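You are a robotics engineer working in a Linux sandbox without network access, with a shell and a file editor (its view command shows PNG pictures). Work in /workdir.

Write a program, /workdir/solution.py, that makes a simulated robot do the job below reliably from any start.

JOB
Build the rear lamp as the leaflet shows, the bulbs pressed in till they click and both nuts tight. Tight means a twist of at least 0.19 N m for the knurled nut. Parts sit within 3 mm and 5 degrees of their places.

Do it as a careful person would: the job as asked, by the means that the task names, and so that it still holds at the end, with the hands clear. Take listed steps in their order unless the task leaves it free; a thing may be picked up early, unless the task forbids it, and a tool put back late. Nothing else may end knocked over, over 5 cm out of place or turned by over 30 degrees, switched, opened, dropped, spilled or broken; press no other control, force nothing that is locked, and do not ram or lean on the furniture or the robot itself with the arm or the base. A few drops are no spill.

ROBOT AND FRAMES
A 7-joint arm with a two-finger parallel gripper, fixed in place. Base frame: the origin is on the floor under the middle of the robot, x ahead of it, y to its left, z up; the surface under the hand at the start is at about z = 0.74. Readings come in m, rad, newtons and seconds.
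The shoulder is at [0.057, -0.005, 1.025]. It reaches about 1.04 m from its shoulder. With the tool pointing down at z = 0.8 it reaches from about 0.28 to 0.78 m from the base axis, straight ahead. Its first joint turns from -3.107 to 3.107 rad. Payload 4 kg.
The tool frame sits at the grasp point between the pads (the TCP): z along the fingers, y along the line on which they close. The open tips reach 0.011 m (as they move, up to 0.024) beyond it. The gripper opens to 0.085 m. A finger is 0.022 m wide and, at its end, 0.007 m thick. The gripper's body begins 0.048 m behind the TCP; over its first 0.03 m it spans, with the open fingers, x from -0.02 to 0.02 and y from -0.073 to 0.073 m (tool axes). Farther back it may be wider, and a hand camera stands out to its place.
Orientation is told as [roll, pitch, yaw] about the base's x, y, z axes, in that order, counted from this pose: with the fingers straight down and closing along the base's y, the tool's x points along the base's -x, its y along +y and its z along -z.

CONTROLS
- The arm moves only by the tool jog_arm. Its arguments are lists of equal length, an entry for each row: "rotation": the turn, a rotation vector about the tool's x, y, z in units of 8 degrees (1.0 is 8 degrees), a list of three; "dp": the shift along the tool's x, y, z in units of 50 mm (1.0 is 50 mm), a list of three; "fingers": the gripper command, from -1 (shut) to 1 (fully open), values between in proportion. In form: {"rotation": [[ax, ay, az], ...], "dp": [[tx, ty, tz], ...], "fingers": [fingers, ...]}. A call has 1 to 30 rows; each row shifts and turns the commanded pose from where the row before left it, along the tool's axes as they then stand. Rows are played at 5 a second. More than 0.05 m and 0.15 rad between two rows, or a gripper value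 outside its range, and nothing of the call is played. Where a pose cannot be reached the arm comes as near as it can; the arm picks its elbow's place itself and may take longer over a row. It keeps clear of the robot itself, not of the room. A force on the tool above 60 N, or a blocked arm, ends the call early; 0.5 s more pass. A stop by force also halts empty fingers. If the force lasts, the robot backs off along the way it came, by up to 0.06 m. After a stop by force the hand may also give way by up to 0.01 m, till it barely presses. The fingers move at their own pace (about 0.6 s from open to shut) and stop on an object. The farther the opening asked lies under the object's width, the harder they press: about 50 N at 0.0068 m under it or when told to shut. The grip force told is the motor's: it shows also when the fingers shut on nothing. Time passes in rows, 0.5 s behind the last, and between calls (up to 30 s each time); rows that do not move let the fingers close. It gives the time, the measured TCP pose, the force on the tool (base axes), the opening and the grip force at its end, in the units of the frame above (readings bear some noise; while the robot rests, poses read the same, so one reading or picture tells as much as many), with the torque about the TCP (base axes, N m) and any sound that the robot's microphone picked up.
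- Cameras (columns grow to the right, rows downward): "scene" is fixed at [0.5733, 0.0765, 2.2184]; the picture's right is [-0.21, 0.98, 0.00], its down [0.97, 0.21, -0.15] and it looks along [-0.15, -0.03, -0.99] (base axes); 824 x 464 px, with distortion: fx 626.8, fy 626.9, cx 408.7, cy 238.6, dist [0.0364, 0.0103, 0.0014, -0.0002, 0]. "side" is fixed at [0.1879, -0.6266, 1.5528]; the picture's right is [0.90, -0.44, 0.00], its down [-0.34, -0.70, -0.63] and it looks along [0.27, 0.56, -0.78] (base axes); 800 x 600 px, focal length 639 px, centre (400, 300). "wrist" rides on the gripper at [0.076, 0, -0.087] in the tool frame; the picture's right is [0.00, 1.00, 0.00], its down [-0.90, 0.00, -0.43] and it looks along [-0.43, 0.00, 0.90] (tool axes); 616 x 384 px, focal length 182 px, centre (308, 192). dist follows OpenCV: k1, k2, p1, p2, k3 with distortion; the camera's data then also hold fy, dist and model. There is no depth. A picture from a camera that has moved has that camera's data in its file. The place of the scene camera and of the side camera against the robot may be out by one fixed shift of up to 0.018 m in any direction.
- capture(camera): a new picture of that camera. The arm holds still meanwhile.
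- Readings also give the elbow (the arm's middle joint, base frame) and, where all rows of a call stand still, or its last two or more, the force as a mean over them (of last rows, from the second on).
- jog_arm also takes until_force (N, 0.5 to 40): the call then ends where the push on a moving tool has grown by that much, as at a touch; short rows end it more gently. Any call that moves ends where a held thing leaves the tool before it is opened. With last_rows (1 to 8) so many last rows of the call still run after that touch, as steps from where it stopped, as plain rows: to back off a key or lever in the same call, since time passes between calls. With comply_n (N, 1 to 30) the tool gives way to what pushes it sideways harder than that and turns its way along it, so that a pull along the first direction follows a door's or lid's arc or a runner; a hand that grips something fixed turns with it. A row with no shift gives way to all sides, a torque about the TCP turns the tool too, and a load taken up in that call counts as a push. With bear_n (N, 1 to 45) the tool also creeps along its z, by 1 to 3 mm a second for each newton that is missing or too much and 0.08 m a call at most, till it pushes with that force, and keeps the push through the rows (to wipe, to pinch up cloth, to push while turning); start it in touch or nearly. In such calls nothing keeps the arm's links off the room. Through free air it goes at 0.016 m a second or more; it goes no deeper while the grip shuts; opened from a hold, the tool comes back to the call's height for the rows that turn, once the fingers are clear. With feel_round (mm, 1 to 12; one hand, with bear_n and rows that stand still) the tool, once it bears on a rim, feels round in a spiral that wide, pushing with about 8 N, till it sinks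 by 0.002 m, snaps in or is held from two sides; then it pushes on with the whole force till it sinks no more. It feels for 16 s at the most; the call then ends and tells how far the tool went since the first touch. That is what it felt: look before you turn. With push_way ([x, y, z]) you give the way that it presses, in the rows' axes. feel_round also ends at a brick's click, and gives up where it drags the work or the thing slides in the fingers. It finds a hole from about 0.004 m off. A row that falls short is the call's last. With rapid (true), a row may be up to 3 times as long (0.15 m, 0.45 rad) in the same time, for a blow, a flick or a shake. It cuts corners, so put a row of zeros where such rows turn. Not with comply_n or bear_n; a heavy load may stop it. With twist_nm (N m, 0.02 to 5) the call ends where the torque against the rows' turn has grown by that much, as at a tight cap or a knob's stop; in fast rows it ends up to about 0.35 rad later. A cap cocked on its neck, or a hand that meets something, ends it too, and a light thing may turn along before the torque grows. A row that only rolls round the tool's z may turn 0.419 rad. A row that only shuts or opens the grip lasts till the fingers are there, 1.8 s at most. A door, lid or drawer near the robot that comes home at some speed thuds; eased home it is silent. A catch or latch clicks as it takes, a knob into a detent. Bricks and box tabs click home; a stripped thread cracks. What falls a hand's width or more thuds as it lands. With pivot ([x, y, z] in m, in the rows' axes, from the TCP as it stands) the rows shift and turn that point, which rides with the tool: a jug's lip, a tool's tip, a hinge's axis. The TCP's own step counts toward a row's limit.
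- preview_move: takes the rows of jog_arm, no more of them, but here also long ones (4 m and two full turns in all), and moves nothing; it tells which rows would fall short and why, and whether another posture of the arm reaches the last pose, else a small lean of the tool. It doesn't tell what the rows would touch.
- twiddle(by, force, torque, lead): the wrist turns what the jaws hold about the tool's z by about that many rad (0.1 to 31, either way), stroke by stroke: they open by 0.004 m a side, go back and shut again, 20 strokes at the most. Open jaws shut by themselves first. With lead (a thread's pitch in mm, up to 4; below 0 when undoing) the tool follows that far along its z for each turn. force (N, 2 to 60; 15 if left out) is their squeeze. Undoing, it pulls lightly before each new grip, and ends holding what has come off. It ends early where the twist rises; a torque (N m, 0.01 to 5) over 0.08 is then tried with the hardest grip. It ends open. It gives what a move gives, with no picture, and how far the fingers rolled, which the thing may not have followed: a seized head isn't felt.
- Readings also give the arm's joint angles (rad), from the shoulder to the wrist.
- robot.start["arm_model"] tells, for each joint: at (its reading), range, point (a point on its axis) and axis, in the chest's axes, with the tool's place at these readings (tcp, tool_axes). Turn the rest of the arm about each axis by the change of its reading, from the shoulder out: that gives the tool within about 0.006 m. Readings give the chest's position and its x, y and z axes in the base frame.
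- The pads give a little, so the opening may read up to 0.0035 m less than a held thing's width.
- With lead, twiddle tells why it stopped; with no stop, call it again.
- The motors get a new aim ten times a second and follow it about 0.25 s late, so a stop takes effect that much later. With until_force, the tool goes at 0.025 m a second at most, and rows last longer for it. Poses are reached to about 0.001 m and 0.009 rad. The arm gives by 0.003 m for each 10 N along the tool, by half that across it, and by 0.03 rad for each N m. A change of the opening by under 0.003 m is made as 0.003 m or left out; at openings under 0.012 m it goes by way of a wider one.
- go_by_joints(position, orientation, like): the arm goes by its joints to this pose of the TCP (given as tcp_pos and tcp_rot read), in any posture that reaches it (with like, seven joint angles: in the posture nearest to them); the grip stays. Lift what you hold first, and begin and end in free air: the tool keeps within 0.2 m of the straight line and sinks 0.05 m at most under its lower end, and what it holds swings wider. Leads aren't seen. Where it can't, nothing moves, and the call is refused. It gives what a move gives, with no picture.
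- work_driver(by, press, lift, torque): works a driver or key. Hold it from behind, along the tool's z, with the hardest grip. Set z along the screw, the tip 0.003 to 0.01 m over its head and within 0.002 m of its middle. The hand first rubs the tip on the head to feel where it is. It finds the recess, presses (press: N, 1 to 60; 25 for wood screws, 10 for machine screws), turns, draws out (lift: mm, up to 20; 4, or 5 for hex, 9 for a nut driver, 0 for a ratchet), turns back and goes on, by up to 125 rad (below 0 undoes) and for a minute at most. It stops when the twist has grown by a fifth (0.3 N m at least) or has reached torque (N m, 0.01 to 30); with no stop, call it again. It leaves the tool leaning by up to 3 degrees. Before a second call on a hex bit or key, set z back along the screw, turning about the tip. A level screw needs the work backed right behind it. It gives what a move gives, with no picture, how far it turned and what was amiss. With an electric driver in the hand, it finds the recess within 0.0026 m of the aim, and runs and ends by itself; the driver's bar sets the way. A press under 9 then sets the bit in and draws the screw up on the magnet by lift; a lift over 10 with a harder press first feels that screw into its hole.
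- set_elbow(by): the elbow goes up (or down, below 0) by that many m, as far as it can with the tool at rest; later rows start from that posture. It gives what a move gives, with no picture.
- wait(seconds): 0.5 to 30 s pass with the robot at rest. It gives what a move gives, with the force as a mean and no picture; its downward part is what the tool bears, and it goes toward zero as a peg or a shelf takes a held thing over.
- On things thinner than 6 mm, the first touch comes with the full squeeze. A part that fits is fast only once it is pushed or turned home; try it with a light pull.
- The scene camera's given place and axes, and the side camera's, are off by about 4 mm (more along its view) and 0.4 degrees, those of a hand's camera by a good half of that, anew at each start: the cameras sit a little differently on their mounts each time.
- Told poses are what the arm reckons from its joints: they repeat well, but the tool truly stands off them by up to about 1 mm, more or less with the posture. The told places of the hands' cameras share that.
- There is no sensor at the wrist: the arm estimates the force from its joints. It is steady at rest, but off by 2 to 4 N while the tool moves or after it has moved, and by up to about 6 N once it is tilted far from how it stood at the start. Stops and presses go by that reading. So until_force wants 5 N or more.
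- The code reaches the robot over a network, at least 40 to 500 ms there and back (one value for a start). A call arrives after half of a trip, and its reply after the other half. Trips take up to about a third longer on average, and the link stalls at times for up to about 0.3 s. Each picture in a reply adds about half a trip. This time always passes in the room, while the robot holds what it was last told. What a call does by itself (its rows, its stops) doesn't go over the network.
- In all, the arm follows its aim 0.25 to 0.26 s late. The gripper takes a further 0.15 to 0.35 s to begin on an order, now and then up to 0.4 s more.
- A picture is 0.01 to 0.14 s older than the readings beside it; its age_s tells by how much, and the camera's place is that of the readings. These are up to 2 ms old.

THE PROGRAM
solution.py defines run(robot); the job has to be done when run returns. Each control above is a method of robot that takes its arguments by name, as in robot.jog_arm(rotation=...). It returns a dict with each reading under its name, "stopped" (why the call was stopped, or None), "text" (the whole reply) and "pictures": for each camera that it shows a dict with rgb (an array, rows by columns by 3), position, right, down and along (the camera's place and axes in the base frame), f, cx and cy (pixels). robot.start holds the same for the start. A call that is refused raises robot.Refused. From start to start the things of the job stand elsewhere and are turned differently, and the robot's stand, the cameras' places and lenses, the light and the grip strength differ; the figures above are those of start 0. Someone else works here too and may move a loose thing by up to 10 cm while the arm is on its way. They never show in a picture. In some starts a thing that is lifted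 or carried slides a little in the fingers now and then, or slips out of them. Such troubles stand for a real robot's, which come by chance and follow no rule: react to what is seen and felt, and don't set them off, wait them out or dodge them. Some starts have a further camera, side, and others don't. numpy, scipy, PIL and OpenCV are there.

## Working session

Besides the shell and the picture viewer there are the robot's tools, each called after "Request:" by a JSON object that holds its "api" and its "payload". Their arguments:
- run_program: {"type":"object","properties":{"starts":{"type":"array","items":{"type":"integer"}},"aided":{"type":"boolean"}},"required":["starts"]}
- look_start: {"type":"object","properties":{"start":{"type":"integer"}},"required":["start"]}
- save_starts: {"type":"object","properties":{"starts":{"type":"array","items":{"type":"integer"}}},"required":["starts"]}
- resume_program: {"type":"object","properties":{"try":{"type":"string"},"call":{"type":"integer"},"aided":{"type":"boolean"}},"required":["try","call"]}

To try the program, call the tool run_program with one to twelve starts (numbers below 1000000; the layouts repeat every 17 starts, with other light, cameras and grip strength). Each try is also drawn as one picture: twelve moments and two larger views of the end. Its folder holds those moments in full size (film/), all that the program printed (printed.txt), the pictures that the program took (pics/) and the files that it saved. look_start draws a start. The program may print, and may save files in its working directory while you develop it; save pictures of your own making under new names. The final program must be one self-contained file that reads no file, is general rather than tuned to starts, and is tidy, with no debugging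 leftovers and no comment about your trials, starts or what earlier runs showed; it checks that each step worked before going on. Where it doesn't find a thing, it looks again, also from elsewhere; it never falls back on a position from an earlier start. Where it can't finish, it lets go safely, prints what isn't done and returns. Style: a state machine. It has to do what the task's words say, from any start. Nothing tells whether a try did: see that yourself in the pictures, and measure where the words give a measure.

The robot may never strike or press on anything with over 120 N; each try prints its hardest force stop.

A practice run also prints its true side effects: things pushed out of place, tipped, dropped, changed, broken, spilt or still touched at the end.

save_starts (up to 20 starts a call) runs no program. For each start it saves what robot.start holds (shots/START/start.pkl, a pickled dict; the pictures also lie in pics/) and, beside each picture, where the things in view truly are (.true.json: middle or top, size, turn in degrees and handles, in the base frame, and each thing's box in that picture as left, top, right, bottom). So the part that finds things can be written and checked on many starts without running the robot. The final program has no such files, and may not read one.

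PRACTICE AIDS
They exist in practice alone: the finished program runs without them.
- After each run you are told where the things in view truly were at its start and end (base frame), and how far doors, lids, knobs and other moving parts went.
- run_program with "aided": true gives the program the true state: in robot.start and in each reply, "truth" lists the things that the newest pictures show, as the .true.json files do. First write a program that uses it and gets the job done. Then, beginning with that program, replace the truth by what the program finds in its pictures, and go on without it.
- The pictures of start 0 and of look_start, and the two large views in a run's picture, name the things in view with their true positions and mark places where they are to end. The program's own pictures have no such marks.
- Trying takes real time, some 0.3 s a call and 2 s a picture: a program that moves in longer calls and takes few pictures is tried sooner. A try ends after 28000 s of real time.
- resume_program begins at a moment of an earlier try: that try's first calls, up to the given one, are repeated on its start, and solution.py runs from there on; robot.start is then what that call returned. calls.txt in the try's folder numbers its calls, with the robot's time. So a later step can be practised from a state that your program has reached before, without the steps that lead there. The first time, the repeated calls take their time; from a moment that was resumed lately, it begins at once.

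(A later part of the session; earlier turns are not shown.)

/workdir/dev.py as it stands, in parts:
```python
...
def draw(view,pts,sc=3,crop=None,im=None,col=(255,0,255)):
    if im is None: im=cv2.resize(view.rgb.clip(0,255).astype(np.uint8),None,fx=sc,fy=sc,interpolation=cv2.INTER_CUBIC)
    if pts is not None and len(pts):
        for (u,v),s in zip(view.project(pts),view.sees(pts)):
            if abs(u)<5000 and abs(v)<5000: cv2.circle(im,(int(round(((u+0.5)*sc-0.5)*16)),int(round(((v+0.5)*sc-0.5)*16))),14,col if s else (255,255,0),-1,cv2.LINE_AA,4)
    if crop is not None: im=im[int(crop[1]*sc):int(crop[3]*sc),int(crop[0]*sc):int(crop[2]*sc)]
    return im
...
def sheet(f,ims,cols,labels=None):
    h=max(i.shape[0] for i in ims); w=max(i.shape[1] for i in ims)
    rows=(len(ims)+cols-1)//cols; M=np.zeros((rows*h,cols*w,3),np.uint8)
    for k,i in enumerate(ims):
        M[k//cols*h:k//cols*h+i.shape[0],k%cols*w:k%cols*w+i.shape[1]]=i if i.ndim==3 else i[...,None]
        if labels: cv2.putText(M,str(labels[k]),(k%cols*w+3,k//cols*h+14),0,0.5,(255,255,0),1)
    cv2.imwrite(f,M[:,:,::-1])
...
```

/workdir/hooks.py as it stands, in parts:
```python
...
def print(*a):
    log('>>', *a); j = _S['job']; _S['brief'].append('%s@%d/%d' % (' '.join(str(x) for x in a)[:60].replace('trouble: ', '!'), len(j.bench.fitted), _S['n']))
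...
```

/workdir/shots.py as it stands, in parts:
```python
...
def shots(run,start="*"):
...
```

```bash
cd /workdir; python - <<'E'
from shots import *
V=shots(46,1016)
for i in range(157,164):
    v=V[i]; print(i,v.tag,v.s['call'],[(t['name'][:9],t['centre'],t['tilt']) for t in (v.truth or []) if 'lens' in t['name'] or 'refl' in t['name']])
sheet('v/a.png',[draw(V[i],None,1.5) for i in (159,160,161,162)],2,[159,160,161,162])
E
sed -n 619,643p runs/046_start1016/calls.txt | tr '\n' ';'
```

```text
157 take wrist 603 [('lamp refl', [0.541, 0.249, 0.784], 0), ('amber len', [0.541, 0.311, 0.802], 0), ('red lens', [0.541, 0.249, 0.802], 0), ('white len', [0.819, -0.118, 0.756], 0)]
158 take wrist 607 [('lamp refl', [0.541, 0.249, 0.784], 0), ('amber len', [0.541, 0.311, 0.802], 0), ('red lens', [0.541, 0.249, 0.802], 0), ('white len', [0.819, -0.118, 0.756], 0)]
159 bring wrist 615 [('lamp refl', [0.541, 0.249, 0.784], 0), ('amber len', [0.541, 0.311, 0.802], 0), ('red lens', [0.541, 0.249, 0.802], 0), ('white len', [0.46, 0.184, 0.846], 0)]
160 bring wrist 625 [('lamp refl', [0.541, 0.249, 0.784], 0), ('amber len', [0.541, 0.311, 0.802], 0), ('red lens', [0.541, 0.249, 0.802], 0), ('white len', [0.46, 0.184, 0.846], 0)]
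161 bring wrist 637 [('lamp refl', [0.54, 0.249, 0.784], 0), ('amber len', [0.403, 0.387, 0.756], 180), ('red lens', [0.529, 0.256, 0.806], 10), ('white len', [0.46, 0.184, 0.846], 6)]
162 check wrist 645 [('lamp refl', [0.54, 0.249, 0.784], 0), ('amber len', [0.403, 0.387, 0.756], 180), ('red lens', [0.529, 0.256, 0.806], 10), ('white len', [0.54, 0.188, 0.802], 0)]
163 check wrist 647 [('lamp refl', [0.54, 0.249, 0.784], 0), ('amber len', [0.403, 0.387, 0.756], 180), ('red lens', [0.529, 0.256, 0.806], 10), ('white len', [0.54, 0.188, 0.802], 0)]
619 943.3 s jog_arm;620 945.4 s jog_arm;621 946.2 s jog_arm;622 947.1 s jog_arm;623 948.8 s jog_arm;624 949.8 s jog_arm;625 950.0 s capture;626 951.4 s jog_arm;627 953.6 s jog_arm;628 954.7 s jog_arm;629 955.7 s jog_arm;630 956.8 s jog_arm;631 957.8 s jog_arm;632 959.9 s jog_arm;633 960.8 s jog_arm;634 961.6 s jog_arm;635 963.3 s jog_arm;636 964.3 s jog_arm;637 964.6 s capture;638 965.8 s jog_arm;639 968.0 s jog_arm;640 969.1 s jog_arm;641 971.5 s jog_arm;642 972.8 s jog_arm;643 974.2 s jog_arm;
```

View /workdir/v/a.png

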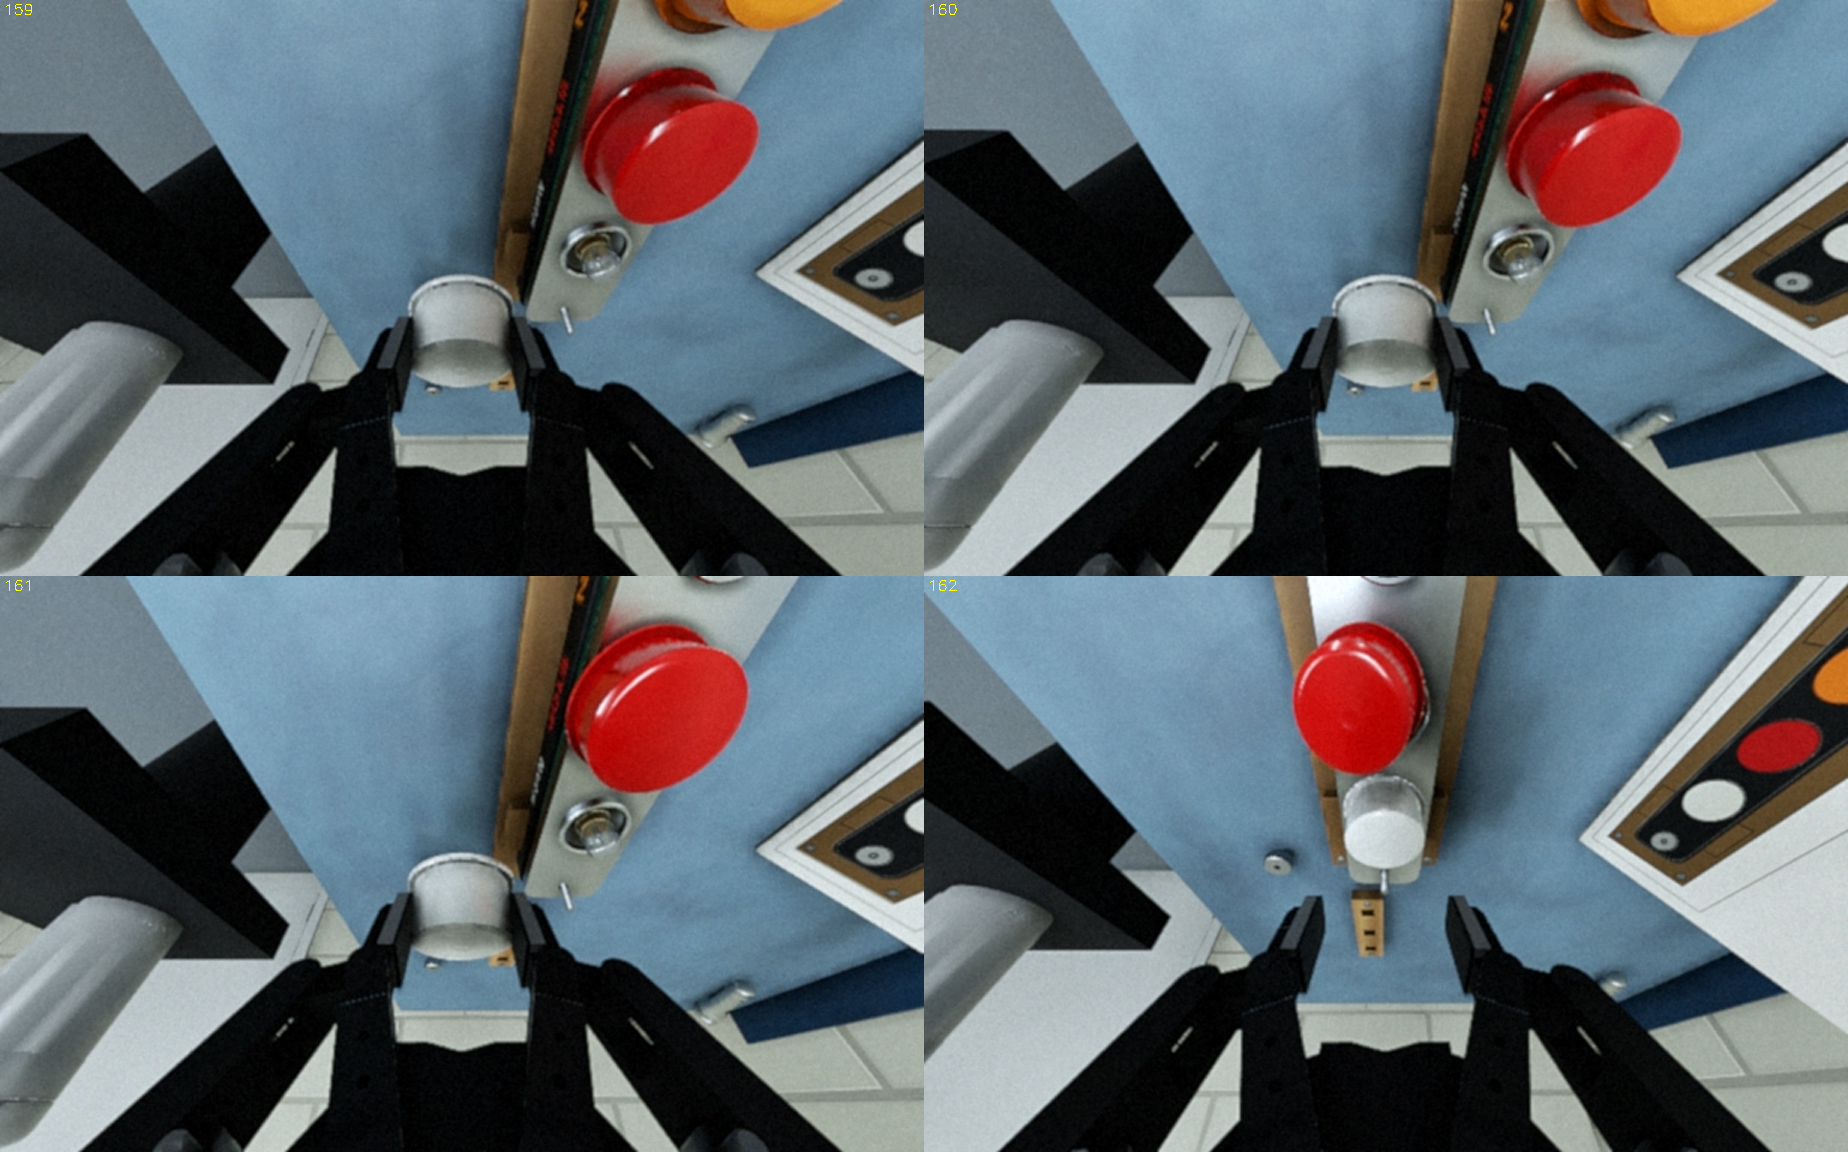

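```bash
cd /workdir && ls && cat build.sh && wc -l src/*.py && diff -r src v/src_045 && echo same
```

```text
__pycache__
build.sh
dev.py
drops.py
drops2.py
ed.py
exp
hooks.py
lg.sh
lib.py
mont.py
pics
resume.py
runs
shots
shots.py
solution.py
src
start0
stats.py
t1.py
t10.py
t11.py
t12.py
t13.py
t14.py
t15.py
t16.py
t17.py
t18.py
t19.py
t2.py
t20.py
t21.py
t22.py
t23.py
t24.py
t25.py
t26.py
t27.py
t28.py
t29.py
t3.py
t30.py
t31.py
t32.py
t33.py
t34.py
t35.py
t36.py
t37.py
t38.py
t39.py
t4.py
t40.py
t41.py
t42.py
t43.py
t44.py
t45.py
t46.py
t47.py
t48.py
t49.py
t5.py
t50.py
t51.py
t52.py
t53.py
t54.py
t55.py
t56.py
t57.py
t58.py
t59.py
t6.py
t60.py
t61.py
t62.py
t63.py
t64.py
t65.py
t66.py
t67.py
t68.py
t69.py
t7.py
t8.py
t9.py
v
#!/bin/bash
# build.sh extra... : concatenates src/*.py and the extra files into solution.py
cd /workdir; cat src/*.py "$@" > solution.py; python3 -m py_compile solution.py
   11 src/00_head.py
  105 src/10_geometry.py
  260 src/20_arm.py
  204 src/30_view.py
  101 src/35_stencil.py
  441 src/40_parts.py
  223 src/50_bench.py
  150 src/55_hand.py
  536 src/60_job.py
 2031 total
same
```

```bash
cd /workdir && cat src/60_job.py
```

```text
# ---------------------------------------------------------------- the state machine

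MOST_TROUBLES, MOST_TAKES, MOST_SEARCHES, MOST_FINDS = 20, 24, 4, 5
LOOKOUTS = (-0.35, 1.4)
RAILS_BEGIN = 0.22
NUDGES = 0.0008 * vec((0, 0), (-1, 0), (1, 0), (-0.5, 0.8), (0.5, -0.8), (-2, 0), (2, 0), (0.5, 0.8), (-0.5, -0.8),
                      (0, 1.8), (0, -1.8), (-3, 0), (3, 0))
THREAD, RUN_DOWN = 0.001, 0.0056
TORQUES, TIGHT = (0.4, 0.3, 0.25), 0.25


class Stuck(Trouble):
    """The job cannot be finished."""


class Job:
    """Each state is a method that does one thing, checks it and returns the next state.

    survey -> calibrate -> (for each part: find -> plan -> take -> bring -> insert -> check) -> tighten -> withdraw -> report.
    In place of check, a bulb goes through press, and a nut through gauge and run_down. A part that cannot be fitted as it
    lies first goes through draw_near or lay_down, and one that does not go on through draw_out. After a trouble, recover
    frees the hand and goes on at the state in resume.
    """

    def __init__(self, robot):
        self.hand = Hand(robot)
        self.arm, self.bench, self.kin = self.hand.arm, self.hand.bench, self.hand.arm.kin
        self.resume = self.survey
        self.tight = False
        self.troubles, self.takes, self.searches, self.fittings = 0, 0, 0, 0
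        self.survey_views, self.hints, self.finds, self.failed_grasps = [], [], [], []
        self.pose, self.view, self.choice, self.resting_place, self.lined_up, self.nut_height = [None] * 6
        self.to_check_again = [step for step in STEPS if isinstance(step[0], Lens)][:-1]

    @property
    def steps_left(self):
        return [step for step in STEPS if step not in self.bench.fitted]

    @property
    def part(self):
        return self.steps_left[0][0]

    @property
    def x(self):
        return self.steps_left[0][1]

    @property
    def finish(self):
        """The state that follows when the part has been let go in its place."""
        return self.press if self.part is BULB else self.gauge if self.part is NUT else self.check

    def run(self, state):
        while state:
            try:
                state = state()
            except (Trouble, ArithmeticError, LookupError, ValueError, cv2.error) as trouble:
                state = self.after(state, trouble)

    def after(self, state, trouble):
        """The state that follows a trouble."""
        print(f"trouble: {trouble}")
        self.troubles += 1
        if state in (self.give_up, self.withdraw):
            return self.withdraw if state == self.give_up else self.report
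        if isinstance(trouble, Slip):
            self.hints = [self.arm.pose.p] + [self.arm.pose.p + NEAR * heading(angle) for angle in FULL_TURN[::2]]
        return self.give_up if isinstance(trouble, Stuck) or self.troubles > MOST_TROUBLES else self.recover

    def count_try(self):
        self.takes += 1
        if self.takes > MOST_TAKES:
            raise Stuck(f"the {self.part.name} cannot be fitted")

    def begin_step(self):
        """Turns to the next part; the lenses lie loose, so the first ones are checked again before the bezel goes on."""
        self.troubles, self.takes, self.searches = 0, 0, 0
        self.hints, self.finds, self.failed_grasps = [], [], []
        self.resume = self.find if self.steps_left else self.tighten
        if self.steps_left and self.part is BEZEL and self.to_check_again:
            self.bench.fitted.remove(self.to_check_again.pop())
            self.resume, self.hints = self.check, [self.bench.lamp((self.x, 0, 0))]
        return self.resume

    def end_step(self):
        self.bench.fitted.append((self.part, self.x))
        return self.begin_step

    # ------------------------------------------------------------ getting to know the bench

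    def survey(self):
        """Finds the housing roughly, from two places of the arm."""
        self.arm.grip(LOOKING)
        self.hand.rise()
        here = self.hand.azimuth(self.arm.pose.p)
        self.survey_views = []
        for azimuth in sorted(LOOKOUTS, key=lambda angle: abs(angle - here)):
            self.arm.repose(self.hand.lookout(azimuth - 0.15 * (self.troubles % 4)))
            self.survey_views += [("wrist", self.hand.look()), *self.hand.look_round().items()]
        middle = flat(self.kin.shoulder) + UP * (TABLE + HOUSING_TOP)
        found = [spot for _, view in self.survey_views for spot in HOUSING_STENCIL.find([view], middle, 0.7)]
        if not found:
            raise Trouble("the housing is not in sight")
        lamp = max(found, key=lambda spot: spot[0])[1]
        amber_left = np.cross(lamp.p - middle, lamp.R[:, 0])[2] > 0
        self.bench.lamp = upright(lamp.p, lamp.yaw + (0 if amber_left else math.pi))
        self.find_leaflet()
        return self.calibrate

    def find_leaflet(self):
        behind = self.bench.lamp.at_height(TABLE) @ upright((0, -0.25, 0), -math.pi / 2)
        yaws = behind.yaw + np.radians(np.arange(-40, 41, 4))
        found = [spot for _, view in self.survey_views for spot in LEAFLET_STENCIL.find([view], behind.p, 0.25, yaws)]
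        if not found:
            raise Trouble("the leaflet is not in sight")
        self.bench.leaflet = max(found, key=lambda spot: spot[0])[1]

    def calibrate(self):
        """Measures the housing from close by, and with it how the cameras truly sit."""
        hand, lamp = self.hand, self.bench.lamp
        hand.mount = Mount()
        view = hand.look_at(lamp.p, 0.22)
        spots = view and HOUSING_STENCIL.find([view], lamp.p, 0.06, lamp.yaw + np.radians(np.arange(-10, 11, 2)))
        if not spots:
            raise Trouble("the housing is not where it seemed to be")
        lamp, views = spots[0][1], []
        for swivel, pitch, slant in ((0.0, 0.3, 0.6), (0.0, 0.0, 0.1), (math.pi / 2, 0.0, 0.1)):
            hand.go(hand.viewpoint(lamp.p, 0.17, lamp.yaw + math.pi / 2 + swivel, pitch, slant))
            views.append(hand.look())
        hand.mount.true, lamp, fit = calibrate(views, hand.mount, lamp)
        if fit.share < 0.6:
            raise Trouble("the housing could not be measured")
        self.bench.lamp = lamp
        for name in hand.fixed:
            views = [view for camera, view in self.survey_views if camera == name]
            spots = [spot for view in views for spot in HOUSING_STENCIL.find([view], lamp.p, 0.04)]
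            if spots:
                hand.fixed[name] += flat(lamp.p - max(spots, key=lambda spot: spot[0])[1].p)
            for view in views:
                view.camera = view.told.shifted(hand.fixed[name])
        self.find_leaflet()
        self.survey_views = []
        return self.begin_step

    # ------------------------------------------------------------ finding a part

    def spots(self, views, leniency):
        middle = self.bench.lamp.at_height(TABLE + self.part.plan_height).p
        found = [spot for view in views
                 for spot in self.part.stencil.find([view.masked(self.bench.hulls())], middle, 0.7, leniency=leniency)]
        return [spot.p for _, spot in sorted(found, key=lambda spot: -spot[0]) if norm(flat(spot.p - self.kin.shoulder)) < 1.05]

    def leads(self):
        """Places where the part may be, likeliest first; each source is asked only when those before are used up."""
        hand, lamp = self.hand, self.bench.lamp
        yield from self.hints
        yield from self.spots(hand.look_round().values(), 1.5)[:2]
        for swivel in (1.0, -1.0):
            hand.travel(hand.lookout(hand.azimuth(lamp.p) + swivel))
            yield from self.spots([hand.look(), *hand.look_round().values()], 1.0)[:3]
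        for y, along in ((0.13, np.arange(0.4, -0.7, -0.2)), (-0.12, np.arange(-0.6, 0.5, 0.2)), (0.0, np.arange(0.5, -0.6, -0.2))):
            yield from (lamp((x, y, 0)) for x in along)

    def sight(self, lead):
        """The part's pose from two close looks near a lead; it may lie anyhow, also on other things."""
        self.view = self.hand.look_at(flat(lead) + UP * (TABLE + 0.01))
        ready = self.view and locate(self.view.masked(self.bench.hulls()), self.part, lead)
        second = self.view and self.hand.look_from_beside()
        if not second:
            return ready
        credit = self.part.credit([self.view, second], ready) if ready else 0.0
        again = ready and seen_again(second, self.part, ready, 0.5)
        if credit == 1 and again and norm(again.p - ready.p) < 0.0025:
            return ready
        return self.bench.locate_fallen([self.view, second], self.part, lead) or (ready if credit and self.troubles % 3 == 0 else None)

    def find(self):
        """Goes from lead to lead till the hand camera shows the part; a place that keeps failing waits for the next search."""
        self.resume = self.find
        self.arm.grip(LOOKING)
        visited = []
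        for lead in self.leads():
            while not count_near(lead, visited) and count_near(lead, self.finds) < MOST_FINDS:
                visited.append(lead)
                self.pose = self.sight(lead)
                close = self.pose and norm(flat(self.pose.p - lead)) < (NEAR if self.searches % 2 else 0.05)
                if close and count_near(self.pose.p, self.finds) < MOST_FINDS:
                    self.hints = [self.pose.p]
                    if self.in_place(self.bench.lamp):
                        return self.finish if self.part in (BULB, NUT) else self.end_step
                    self.finds.append(self.pose.p)
                    return self.plan
                lead = self.pose.p if self.pose else lead
        self.finds, self.searches = [], self.searches + 1
        raise (Trouble if self.searches < MOST_SEARCHES else Stuck)(f"the {self.part.name} is not in sight")

    # ------------------------------------------------------------ taking a part

    def fittings_for(self, held):
        """The ways to set the part on the lamp from this hold, as (ease, turn), best first."""
        found = []
        for yaw in self.part.seat_yaws(held):
            tool = self.bench.lamp @ upright((self.x, 0, self.part.entry), yaw) @ held.inv()
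            if self.bench.headroom(tool(hand_points(0.04)), TABLE + CLUTTER, -0.01) > 0:
                found.append((self.kin.ease(tool) + 0.02 * self.kin.margin(self.kin.posture(tool)), yaw))
        return sorted((entry for entry in found if entry[0] > 0.1), reverse=True)

    def rated_grasps(self):
        """The grasps that the arm can make on the part as it lies, as (cost, number, direct), cheapest first."""
        rated = []
        for number, grasp in enumerate(self.part.grasps(self.pose)):
            cost = grasp.cost + self.bench.risk(grasp.tool, grasp.opening, grasp.width, [self.view])
            cost += 2 * sum(norm(tool.p - grasp.tool.p) + 0.05 * norm(tool.R - grasp.tool.R) < 0.015 for tool in self.failed_grasps)
            ease = min(self.kin.ease(grasp.tool.raised(by)) for by in (0.0, 0.06)) if cost < math.inf else -1
            if ease > 0:
                direct = grasp.direct and bool(self.fittings_for(grasp.tool.inv() @ self.pose))
                rated.append((cost + 1 - ease + (0 if direct else 3), number, direct))
        return sorted(rated)

    def handy(self, pose, views=()):
        """Whether a part that lay like this could be taken with ease, and fitted or stood up from that hold."""
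        return any(self.bench.risk(grasp.tool, grasp.opening, grasp.width, views) + grasp.cost * grasp.direct < 0.7
                   and self.kin.ease(grasp.tool) > 0.5 and (grasp.rights or self.fittings_for(grasp.tool.inv() @ pose))
                   for grasp in self.part.grasps(pose) if grasp.rights or grasp.direct and grasp.cost < 0.5)

    def place_on_rails(self):
        """Where a plate that lies too far out on the rails could be drawn to; None if it is not on them."""
        lamp, pose = self.bench.lamp, self.pose
        along = lamp.inv()(pose.p)[0]
        level = upright(pose.p, pose.yaw).at_height(TABLE + RAIL_TOP)
        places = [level.shifted(-distance * lamp.R[:, 0]) for distance in np.arange(0.06, along - RAILS_BEGIN, 0.02)]
        if not places or not TABLE + 0.003 < pose.p[2] < TABLE + RAIL_TOP + 0.003:
            return None
        return next(filter(self.handy, places), places[-1])

    def bare_places(self, R, views):
        """Poses in which the part, turned like R and then about the vertical, lies on bare bench; nearest first."""
        middle = self.part.body.mean(0)
        shape = (self.part.body - middle) @ R.T
        around = np.vstack([(shape * (1, 1, 0) + 0.035 * heading(angle)) * scale for angle in FULL_TURN for scale in (0.5, 1.0)])
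        spots = self.bench.lamp.at_height(TABLE)(box_corners(np.arange(-0.66, 0.5, 0.03), np.arange(-0.24, 0.125, 0.03), (0,)))
        spots = [spot for spot in spots if 0.3 < norm(flat(spot - self.kin.shoulder)) < 0.75]
        offered = []
        for spot in sorted(spots, key=lambda spot: norm(spot - self.pose.p)):
            if all(norm(spot - other) > 0.05 for other in offered):
                for yaw in sorted(wrap(FULL_TURN), key=abs):
                    if np.max([view.tint_at("bench", upright(spot, yaw)(around)) for view in views], axis=0).min() > 0.5:
                        offered.append(spot)
                        yield upright(spot - UP * shape[:, 2].min(), yaw) @ Pose(-R @ middle, R)

    def place_on_bench(self, grasp, laying, views):
        """Where the part could be laid down from this grasp, to be taken better; None if nowhere."""
        R = laying(grasp.tool.R[:, 1]) @ self.pose.R
        hold = self.pose.inv() @ grasp.tool
        lowest_of_hand = (hold(hand_points(grasp.opening)) @ R[2]).min() - (self.part.body @ R[2]).min()
        second_best = None
        for place in self.bare_places(R, views) if lowest_of_hand > 0.008 else ():
            tool = place @ hold
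            if self.kin.ease(tool) > 0.3 and self.bench.risk(tool, grasp.opening, grasp.width, views) < 1.0:
                if self.handy(self.part.lying(place), views):
                    return place
                second_best = second_best or place
        return second_best if R[2, 2] > self.pose.R[2, 2] + 0.5 else None

    def plan(self):
        """Chooses the grasp; where none leads to the lamp, also a place to bring the part to for a better one."""
        self.count_try()
        others = [plate for plate in PLATES if self.part in PLATES and PLATES.index(plate) > PLATES.index(self.part)]
        self.bench.plates = list(filter(None, (locate(self.view, plate, self.pose.p, 0.16) for plate in others)))
        views, grasps = None, self.part.grasps(self.pose)
        for laying, (_, self.choice, direct) in itertools.product(self.part.layings(self.pose), self.rated_grasps()[:40]):
            grasp = grasps[self.choice]
            if direct:
                self.resting_place = None
                return self.take
            if grasp.width:
                views = views or [view.masked(self.bench.hulls()) for view in (self.view, *self.hand.look_round().values())]
            self.resting_place = self.place_on_bench(grasp, laying, views) if grasp.width else self.place_on_rails()
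            if self.resting_place:
                return self.take if grasp.width else self.draw_near
        raise Trouble(f"no way to take the {self.part.name}")

    def confirm(self):
        """Checks that the part is still where it was seen; returns the chosen grasp for its refined pose."""
        pose = seen_again(self.hand.look(), self.part, self.pose)
        if pose is None:
            raise Trouble(f"the {self.part.name} is no longer where it was")
        self.pose = pose
        return self.part.grasps(pose)[self.choice]

    def reach_for(self, short):
        """Lowers the fingers to the chosen grasp, or to within short of it."""
        hand, arm = self.hand, self.arm
        grasp = self.part.grasps(self.pose)[self.choice]
        top = max(TABLE + CLUTTER, self.pose(self.part.body)[:, 2].max())
        above = grasp.tool.raised(top + 0.012 - grasp.tool(finger_points(grasp.opening, grasp.opening))[:, 2].min())
        arm.opening = grasp.opening
        self.failed_grasps.append(grasp.tool)
        hand.go(above)
        grasp = self.confirm()
        arm.move(grasp.tool.at_height(above.p[2]))
        arm.feel(grasp.tool.p[2], 0.005, 7.0)
        for _ in range(2):
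            if self.part in PLATES and grasp.width and short < arm.pose.p[2] - grasp.tool.p[2] < 0.016:
                hand.make_room()
                arm.move(grasp.tool.at_height(arm.aim.p[2]))
                arm.feel(grasp.tool.p[2], 0.005, 7.0)
        if arm.pose.p[2] > grasp.tool.p[2] + short:
            raise Trouble(f"something is in the way at the {self.part.name}")

    def take(self):
        """Lowers the open fingers round the part, closes them and lifts it."""
        hand, arm = self.hand, self.arm
        self.reach_for(0.002)
        grasp = self.confirm()
        arm.settle(grasp.tool)
        hand.close(self.part, self.pose, grasp)
        if not arm.move(arm.aim.raised(0.03), 0.005, until_force=15.0):
            hand.set_down()
            raise Trouble(f"the {self.part.name} does not come free")
        self.failed_grasps.pop()
        self.fittings = 0
        return self.lay_down if self.resting_place else self.bring

    def draw_near(self):
        """Hooks the closed fingers into the plate's middle window and draws it along the rails."""
        arm = self.arm
        self.reach_for(0.007)
        way = flat(self.resting_place.p - self.pose.p)
        arm.move(arm.aim.shifted(way + 0.012 * unit(way) + 0.001 * UP), 0.005, until_force=20.0)
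        arm.move(arm.aim.shifted(-0.008 * unit(way)), 0.004)
        arm.move(arm.aim.raised(0.06), 0.01)
        self.hints = [self.resting_place.p]
        return self.find

    def lay_down(self):
        """Sets the carried part on its resting place."""
        self.hand.go((self.resting_place @ self.hand.held.inv()).raised(0.03))
        self.hand.set_down()
        self.hints = [self.resting_place.p]
        return self.find

    # ------------------------------------------------------------ fitting a part

    def bring(self):
        """Carries the part to the lamp and lines it up just above its place; each new go aims a little beside the last."""
        hand, arm, part = self.hand, self.arm, self.part
        ways = self.fittings_for(hand.held)
        if not ways or self.fittings >= len(NUDGES):
            raise Trouble(f"the {part.name} does not go on from this hold")
        place = upright((self.x, 0, 0), ways[0][1])
        hover = place.raised(LAMP_TOP + 0.014)
        hand.go(self.bench.lamp @ hover.shifted(vec(0, part.aside, 0)) @ hand.held.inv())
        lamp = self.bench.lamp_in(hand.look_at_load())
        arm.move(lamp @ hover @ hand.held.inv())
        self.resume, self.hints = self.finish, [lamp(place.p)]
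        nudge = turn(UP * arm.aim.yaw) @ vec(*NUDGES[self.fittings], 0)
        entry = (lamp @ place.raised(part.entry)).shifted(nudge)
        arm.move(entry @ hand.held.inv(), 0.005, until_force=7.0)
        if not isinstance(part, Turned):
            hand.look_at_load()
        arm.settle(entry @ hand.held.inv(), part.lever)
        self.fittings += 1
        return self.insert

    def heights(self):
        """How far the ends of the carried part's underside are above the housing's top."""
        return (self.bench.lamp.inv() @ self.arm.pose @ self.hand.held)(self.part.foot)[:, 2]

    def insert(self):
        """Lowers the part by feel, and lets it go if it gets deep enough."""
        hand, arm, part = self.hand, self.arm, self.part
        self.lined_up = arm.aim @ hand.held
        offset = arm.aim.p[2] - self.heights().max()
        if arm.feel(offset + max(part.aim, part.entry - 0.01), 0.001) and part.aim < part.entry - 0.01:
            arm.feel(offset + part.aim, 0.003 if part.entry - part.aim > 0.02 else 0.001)
        if part is BULB and part.enough < self.heights().max() < SOCKET_TOP - 0.002:
            arm.feel(offset + part.aim, 0.001)
        if part in PLATES:
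            hand.look_at_load()
        if self.heights().max() > part.enough:
            return self.draw_out
        hand.let_go()
        return self.finish

    def draw_out(self):
        """Levels the part and lifts it off for another go; a plate that stays jammed on a stud is set down again instead."""
        hand, arm, part = self.hand, self.arm, self.part
        for _ in range(2):
            arm.move(self.lined_up.raised(self.heights().max() - part.entry) @ hand.held.inv(), 0.003)
            arm.move(self.lined_up @ hand.held.inv(), 0.005)
            if part in PLATES:
                hand.look_at_load()
            lag = part.entry - self.heights().min()
            if lag < 0.006:
                return self.bring
            if lag > 0.015:
                break
        hand.set_down()
        return self.finish

    def touch(self, top):
        """Lowers the closed finger tips on the part in its place; returns how much higher than top they met it."""
        hand, arm = self.hand, self.arm
        self.resume = self.finish
        home = self.bench.lamp((self.x, 0, top + tip_reach(0.0)))
        arm.opening = 0.0
        hand.go(hand.straight_down(home + UP * 0.022))
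        arm.feel(home[2] - 0.005, 0.002)
        return arm.pose.p[2] - home[2]

    def press(self):
        """Pushes the bulb home with the closed finger tips, till it clicks."""
        arm = self.arm
        arm.heard = ""
        height = self.touch(BULB_TOP)
        if not arm.stopped or height > (0.008 if self.troubles else 0.005):
            self.resume = self.find
            raise Trouble("the bulb does not stand in its socket")
        arm.press(52.0)
        clicked = bool(arm.heard)
        arm.move(arm.aim.raised(0.04), 0.02)
        if not clicked and not (height < 0 and self.troubles):
            raise Trouble("the bulb did not click")
        return self.end_step

    def gauge(self):
        """Feels how high the nut stands on its stud."""
        self.nut_height = self.touch(NUT.seat + NUT_TOP)
        self.arm.move(self.arm.aim.raised(0.03), 0.02)
        if not -0.0022 < self.nut_height < 0.009:
            self.resume = self.find
            raise Trouble("the nut does not sit on its stud")
        return self.end_step if self.nut_height < 0.0022 else self.run_down

    def straddle(self, x, height):
        """Sets the open fingers round the nut on a stud, which stands that far above its seat."""
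        hand, arm = self.hand, self.arm
        tool = hand.straight_down(self.bench.lamp((x, 0, NUT.seat + height + 0.006 + tip_reach(2 * NUT_R))))
        arm.opening = 2 * (NUT_R + NUT.gap)
        hand.go(tool.raised(0.035))
        arm.feel(tool.p[2], 0.005, 7.0)
        if arm.pose.p[2] > tool.p[2] + 0.003:
            raise Trouble("something is in the way at a nut")
        arm.settle(tool)

    def screw(self, angle, torque):
        """Turns the nut between the fingers by up to that angle; returns the twist at which it stopped, else 0."""
        arm = self.arm
        while angle > 0.5:
            arm.call("twiddle", by=min(angle, 31.0), force=15, torque=torque, lead=1000 * THREAD)
            arm.opening = arm.width
            if arm.stopped:
                told = re.search(r"(\d+\.\d+) N m", arm.stopped)
                return float(told[1]) if told else torque if "rose to the torque" in arm.stopped else 0.0
            angle -= max(arm.reply["fingers rolled"], 1.0)
        return 0.0

    def run_down(self):
        """Runs the nut down to just above the bezel; drawn up alone, it would tip the bezel."""
        self.count_try()
        self.straddle(self.x, self.nut_height)
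        self.screw(2 * math.pi * min(self.nut_height - 0.0007, RUN_DOWN) / THREAD, TIGHT)
        self.hand.let_go(0.004)
        return self.gauge

    def in_place(self, lamp):
        """Whether the part, as it was last seen, is in its place, or only needs pressing or screwing home."""
        off = (lamp @ Pose((self.x, 0, self.part.seat))).inv() @ self.pose
        highest = 0.008 if self.part in (BULB, NUT) else 0.004
        return norm(flat(off.p)) < 0.003 and off.R[2, 2] > math.cos(0.06) and -0.004 < off.p[2] < highest

    def check(self):
        """Looks whether the part sits in its place, from up to three sides."""
        hand, part = self.hand, self.part
        for look in (hand.look, lambda: hand.look_at(self.bench.lamp((self.x, 0, part.seat)), 0.18), hand.look_from_beside):
            view = look()
            lamp = view and self.bench.lamp_in(view.masked([self.bench.lamp(part.body + (self.x, 0, part.seat))]))
            self.pose = view and seen_in_place(view, part, lamp @ Pose((self.x, 0, part.seat)))
            if self.pose and self.in_place(lamp):
                return self.end_step
            self.arm.grip(LOOKING)
        self.resume = self.find
        raise Trouble(f"the {part.name} is not in its place")

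    def draw_up(self, x):
        """Turns a nut till the twist says that it is tight; returns how far the fingers rolled at the last."""
        self.straddle(x, 0.0)
        if not any(self.screw(14.0, torque) >= TIGHT for torque in TORQUES):
            raise Trouble("a nut does not get tight")
        rolled = self.arm.reply["fingers rolled"]
        self.hand.let_go(0.004)
        return rolled

    def tighten(self):
        """Draws the nuts up in turn, then again, since each may ease the other."""
        for repeat in range(3):
            if max([self.draw_up(x) for x in STUDS[::-1]]) < 1.0 and repeat:
                break
        self.tight = True
        return self.withdraw

    # ------------------------------------------------------------ troubles and the end

    def free_hand(self):
        """Puts back what the hand carries, and lifts the fingers clear."""
        hand, arm = self.hand, self.arm
        if hand.carries:
            self.resume, self.resting_place = self.find, self.pose
            self.lay_down()
        elif arm.width > 0.002 and arm.reply["gripper_force"] > 4:
            hand.set_down()
        else:
            arm.move(arm.aim.raised(0.05), 0.02)

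    def recover(self):
        self.free_hand()
        return self.resume

    def give_up(self):
        self.free_hand()
        return self.withdraw

    def withdraw(self):
        if self.hand.carries:
            self.hand.set_down()
        self.hand.rise()
        return self.report

    def report(self):
        left = [f"fit the {part.name}" for part, _ in self.steps_left] + ([] if self.tight else ["tighten the nuts"])
        print("not done: " + ", ".join(left) if left else "the lamp is built")


def run(robot):
    job = Job(robot)
    job.run(job.survey)
```

```bash
cd /workdir && cat src/00_head.py src/10_geometry.py src/20_arm.py
```

```text
"""Builds the rear lamp: gasket, reflector, bulbs, lenses, bezel, nuts."""
import copy
import functools
import itertools
import math
import re

import cv2
import numpy as np
from scipy.spatial.transform import Rotation

# ---------------------------------------------------------------- geometry

UP = np.array([0.0, 0.0, 1.0])
TOOL_DOWN = np.diag([-1.0, 1.0, -1.0])


def vec(*values):
    return np.array(values, float)


def norm(v):
    return float(np.linalg.norm(v))


def unit(v):
    return np.asarray(v, float) / max(norm(v), 1e-12)


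def flat(v):
    return vec(v[0], v[1], 0.0)


def heading(angle):
    return vec(math.cos(angle), math.sin(angle), 0.0)


def bearing(v):
    return math.atan2(v[1], v[0])


def wrap(angle):
    return (angle + math.pi) % (2 * math.pi) - math.pi


def turn(rotvec):
    """Rotation matrix of a rotation vector."""
    return cv2.Rodrigues(np.asarray(rotvec, float).reshape(3, 1))[0]


def turn_of(matrix):
    """Rotation vector of a rotation matrix."""
    return Rotation.from_matrix(matrix).as_rotvec()


def swing(a, b):
    """The smallest rotation vector that takes direction a to direction b."""
    axis = np.cross(a, b)
    return unit(axis) * math.atan2(norm(axis), float(np.dot(a, b)))


def count_near(place, others, within=0.03):
    return sum(norm(flat(place - other)) < within for other in others)


def box_corners(xs, ys, zs):
    return np.array([(x, y, z) for x in xs for y in ys for z in zs], float)


class Pose:
    """A rigid frame: origin p, axes in the columns of R."""

    def __init__(self, p=(0.0, 0.0, 0.0), R=None):
        self.p = np.array(p, float)
        self.R = np.eye(3) if R is None else np.array(R, float)

    def __matmul__(self, other):
        return Pose(self.p + self.R @ other.p, self.R @ other.R)

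    def __call__(self, points):
        return np.asarray(points, float) @ self.R.T + self.p

    def inv(self):
        return Pose(-self.R.T @ self.p, self.R.T)

    def shifted(self, by):
        return Pose(self.p + by, self.R)

    def raised(self, by):
        return self.shifted(UP * by)

    def at_height(self, z):
        return self.raised(z - self.p[2])

    def nudged(self, x):
        """Shifted by x[:3] and turned by x[3:], both in its own axes."""
        return self @ Pose(x[:3], turn(x[3:6]))

    @property
    def yaw(self):
        return bearing(self.R[:, 0])

    @property
    def tilt(self):
        return math.acos(min(1.0, abs(self.R[2, 2])))


def upright(p, yaw=0.0):
    return Pose(p, turn(UP * yaw))


def tool_axes(yaw, pitch=0.0, roll=0.0):
    """Tool axes; a positive pitch points the fingers towards the heading yaw, with the camera below."""
    return turn(UP * yaw) @ turn([roll, 0, 0]) @ turn([0, -pitch, 0]) @ TOOL_DOWN


# ---------------------------------------------------------------- the arm

OPEN = 0.085
ROW_SHIFT, ROW_TURN, MAX_ROWS = 0.05, math.radians(8), 30


def tip_reach(width):
    """How far the finger tips stand beyond the TCP at this opening."""
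    return math.sqrt(0.0571 ** 2 - (width / 2 - 0.0049) ** 2) - 0.0327


class Trouble(Exception):
    """A step did not work; the state machine decides what to do about it."""


class Slip(Trouble):
    """The carried part has fallen."""


class Kinematics:
    """The arm's joints, from the model that the robot gives."""

    def __init__(self, start):
        model = start["arm_model"]
        chest = Pose(start["chest position"], np.array(start["chest axes"]).T)
        self.at = np.array(model["at"])
        self.low, self.high = np.array(model["range"]).T
        self.points = chest(model["point"])
        self.axes = np.array([unit(chest.R @ a) for a in model["axis"]])
        self.tool = chest @ Pose(model["tcp"], Rotation.from_matrix(np.array(model["tool_axes"]).T).as_matrix())
        self.shoulder = vec(*self.points[0, :2], self.points[1, 2])
        self.upper = norm(self.points[3] - self.points[1])
        self.fore = norm(self.points[5] - self.points[3])
        self.hand = norm(self.tool.p - self.points[5])

    def forward(self, q):
        """The tool's pose, and each joint's point and axis."""
        R, p = np.eye(3), np.zeros(3)
        points, axes = np.empty((7, 3)), np.empty((7, 3))
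        for i in range(7):
            points[i], axes[i] = R @ self.points[i] + p, R @ self.axes[i]
            R = R @ turn(self.axes[i] * (q[i] - self.at[i]))
            p = points[i] - R @ self.points[i]
        return Pose(p, R) @ self.tool, points, axes

    def slack(self, pose):
        """How much farther the wrist could stretch at this pose, in m."""
        return self.upper + self.fore - norm(pose.p - self.hand * pose.R[:, 2] - self.shoulder)

    def solve(self, pose, q, keep_elbow_up=False):
        """The joint angles next to q that reach the pose, limits aside; None if there are none."""
        q = np.array(q, float)
        for _ in range(40):
            now, points, axes = self.forward(q)
            error = np.r_[pose.p - now.p, 0.3 * turn_of(pose.R @ now.R.T)]
            if norm(error) < 3e-4:
                return q
            J = np.vstack([np.cross(axes, now.p - points).T, 0.3 * axes.T])
            if keep_elbow_up:
                J[:, 2] = 0
            step = J.T @ np.linalg.solve(J @ J.T + 1e-4 * np.eye(6), error)
            q += step * min(1.0, 0.4 / max(np.abs(step).max(), 1e-9))
        return None

    def posture(self, pose):
        """The elbow-up joint angles for a pose; None if it is out of reach."""
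        wrist = pose.p - self.hand * pose.R[:, 2] - self.shoulder
        a, b, c = self.upper, self.fore, norm(wrist)
        if not 0.25 < c < a + b - 0.002:
            return None
        lift = math.acos(wrist[2] / c) - math.acos((a * a + c * c - b * b) / (2 * a * c))
        bend = math.pi - math.acos((a * a + b * b - c * c) / (2 * a * b))
        q = vec(bearing(wrist), lift, 0, bend, 0, 0, 0)
        straight, _, axes = self.forward(q)
        ahead, side = straight.R[:, 2], axes[5]
        q[5] = norm(swing(ahead, pose.R[:, 2]))
        q[4] = swing(side, unit(np.cross(ahead, pose.R[:, 2]))) @ axes[4]
        bent, _, axes = self.forward(q)
        q[6] = turn_of(pose.R @ bent.R.T) @ axes[6]
        return self.solve(pose, q, keep_elbow_up=True)

    def margin(self, q):
        """The least distance of any joint from its ends, in rad."""
        return -1.0 if q is None else float(np.minimum(q - self.low, self.high - q).min())

    def ease(self, pose):
        """Above 0 where the pose is well within reach and away from a straight wrist; 1 is ample."""
        q = self.posture(pose)
        if q is None:
            return -1.0
        return min(1.0, (self.slack(pose) - 0.008) / 0.04, (self.margin(q) - 0.15) / 0.35, (abs(q[5]) - 0.3) / 0.3)

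    def follow(self, path, q):
        """The least joint margin along a path of poses."""
        least = math.inf
        for pose in path:
            q = self.solve(pose, q)
            if q is None:
                return -1.0
            least = min(least, self.margin(q))
        return least


def line(a, b, shift=0.04, extra_turns=0, least_rows=1):
    """Poses from a to b, a row apart; the lean and the turn about the vertical change evenly."""
    leans = [swing(-UP, pose.R[:, 2]) for pose in (a, b)]
    yaws = [bearing((turn(-lean) @ pose.R @ TOOL_DOWN)[:, 0]) for lean, pose in zip(leans, (a, b))]
    spin = wrap(yaws[1] - yaws[0]) + 2 * math.pi * extra_turns
    rows = max(least_rows, math.ceil(norm(b.p - a.p) / shift), math.ceil((abs(spin) + norm(leans[1] - leans[0])) / 0.12))
    return [Pose(a.p + (b.p - a.p) * t,
                 turn(leans[0] + (leans[1] - leans[0]) * t) @ turn(UP * (yaws[0] + spin * t)) @ TOOL_DOWN)
            for t in np.arange(1, rows + 1) / rows]


def arc(a, b, centre, dip, extra_turns):
    """Poses from a to b that swing round a vertical axis, drawn in towards it by dip on the way."""
    start, end = flat(a.p - centre), flat(b.p - centre)
    sweep = wrap(bearing(end) - bearing(start))
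    length = math.hypot(max(norm(start), norm(end)) * sweep, abs(norm(end) - norm(start)) + math.pi * dip)
    poses = line(a, b, 0.03, extra_turns, math.ceil(length / 0.035))
    for k, pose in enumerate(poses, 1):
        t = k / len(poses)
        radius = norm(start) + (norm(end) - norm(start)) * t
        radius = max(radius - dip * math.sin(math.pi * t), min(radius, 0.42))
        pose.p[:2] = (centre + radius * heading(bearing(start) + sweep * t))[:2]
    return poses


class Arm:
    """Moves the tool to poses in the base frame and keeps the last readings."""

    def __init__(self, robot):
        self.robot = robot
        self.kin = Kinematics(robot.start)
        self.opening = robot.start["width"]
        self.load_width = None
        self.heard = ""
        self.read(robot.start)
        self.aim = self.pose

    def read(self, reply):
        self.reply = reply
        self.pose = Pose(reply["tcp_pos"], Rotation.from_euler("xyz", reply["tcp_rot"]).as_matrix() @ TOOL_DOWN)
        self.joints = np.array(reply["joint angles"])
        self.width = reply["width"]
        self.force = np.array(reply.get("mean force", reply["wrist_force"]))
        self.stopped = reply["stopped"] or ""
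        self.heard += str(reply.get("heard") or "")

    def ask(self, name, **arguments):
        try:
            self.read(getattr(self.robot, name)(**arguments))
        except self.robot.Refused as refusal:
            raise Trouble(f"{name} was refused: {refusal}") from None

    def grips(self, width, wider=0.006):
        """Whether the fingers press on something of about that width; they get a second to do so."""
        def pressing():
            return -0.006 < self.width - width < wider and self.reply["gripper_force"] > 4

        if not pressing():
            stopped = self.stopped
            self.ask("wait", seconds=1.0)
            self.stopped = stopped
        return pressing()

    def call(self, name, **arguments):
        """Runs a control that leaves the aim where the tool ends, and watches the load."""
        self.ask(name, **arguments)
        self.aim = self.pose
        if self.load_width and not self.grips(self.load_width):
            self.load_width = None
            raise Slip("the part left the fingers")

    def jog(self, rows, **options):
        """Plays poses as the rows of one call; returns the number of the row that the tool got to."""
        steps = [a.inv() @ b for a, b in zip([self.aim] + rows, rows)]
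        self.call("jog_arm", rotation=[(turn_of(step.R) / ROW_TURN).tolist() for step in steps],
                  dp=[(step.p / ROW_SHIFT).tolist() for step in steps],
                  fingers=[float(np.clip(2 * self.opening / OPEN - 1, -1, 1))] * len(steps), **options)
        reached = int(np.argmin([self.miss(row) for row in rows])) if self.stopped else len(rows) - 1
        aim = Pose(self.pose.p, rows[reached].R) if self.stopped else rows[reached]
        if norm(turn_of(aim.R.T @ self.pose.R)) < 0.03 and norm(aim.p - self.pose.p) < (0.04 if self.force[2] > 15 else 0.025):
            self.aim = aim
        return reached

    def play(self, path, **options):
        """Plays a path, also on past a jolt of the load in the fingers; False if the robot stopped early."""
        jolts = 0
        while path:
            path = path[self.jog(path[:MAX_ROWS], **options) + 1:]
            if "left the tool" in self.stopped and jolts < 3:
                jolts += 1
                path = line(self.aim, path[0]) + path[1:] if path else path
            elif self.stopped:
                return False
        return True

    def miss(self, goal, lever=0.1):
        """How far the tool is from a goal; turns count by their effect at the lever's length."""
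        return norm(goal.p - self.pose.p) + lever * norm(turn_of(goal.R @ self.pose.R.T))

    def move(self, goal, shift=0.04, **options):
        """A straight move; False if it was stopped."""
        return self.play(line(self.aim, goal, shift), **options)

    def feel(self, height, shift, force=6.0):
        """Goes straight down to a height of the TCP; False if it touched something before."""
        return self.move(self.aim.at_height(height), shift, until_force=force)

    def settle(self, goal, lever=0.03, within=0.0006, tries=4):
        """Takes out what is left between the measured pose and a goal close by."""
        for _ in range(tries):
            if self.miss(goal, lever) < within:
                break
            shift, spin = goal.p - self.pose.p, turn_of(goal.R @ self.pose.R.T)
            path = line(self.aim, Pose(self.aim.p + 0.7 * shift, turn(0.7 * spin) @ self.aim.R))
            self.play(path + path[-1:])
        self.aim = Pose(self.pose.p, self.aim.R)

    def press(self, most):
        """Pushes straight down, a little harder each time, till something clicks; steers out any sideways push."""
        start, unloaded = self.pose, self.force
        for _ in range(24):
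            if self.heard or self.force[2] > most or self.pose.p[2] < start.p[2] - 0.008:
                break
            steer = flat(0.0002 * (self.force - unloaded) + 0.5 * (start.p - self.pose.p))
            if not self.move(self.aim.shifted(steer - 0.002 * UP), 0.0012):
                break
        self.move(start, 0.008)

    def grip(self, opening):
        if opening > self.width:
            self.load_width = None
        if opening != self.opening:
            self.opening = opening
            self.play([self.aim])

    def rest(self):
        self.play([self.aim] * 2)

    def repose(self, goal):
        """Goes by the joints to a pose high above the bench, with the elbow up; in stages if they have far to turn."""
        posture = self.kin.posture(goal)
        if self.kin.margin(posture) <= 0:
            raise Trouble("a pose is out of reach")
        for stage in np.linspace(self.joints, posture, int(abs(posture - self.joints)[:6].max() / 1.3) + 2)[1:]:
            pose = self.kin.forward(stage)[0]
            angles = Rotation.from_matrix(pose.R @ TOOL_DOWN).as_euler("xyz")
            self.call("go_by_joints", position=pose.p.tolist(), orientation=angles.tolist(), like=stage.tolist())

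    def hulls(self):
        """Convex pieces that together hold the whole arm."""
        _, joints, _ = self.kin.forward(self.joints)
        ball = np.array([unit(p) for p in box_corners((-1, 0, 1), (-1, 0, 1), (-1, 0, 1))])
        chain = [(self.kin.shoulder - UP * 0.3, 0.13), (self.kin.shoulder, 0.08), (joints[3], 0.08), (joints[5], 0.07),
                 (self.pose((0.02, 0, -0.15)), 0.085), (self.pose((0, 0, -0.03)), 0.08)]
        return [np.vstack([a + ra * ball, b + rb * ball]) for (a, ra), (b, rb) in zip(chain, chain[1:])]
```

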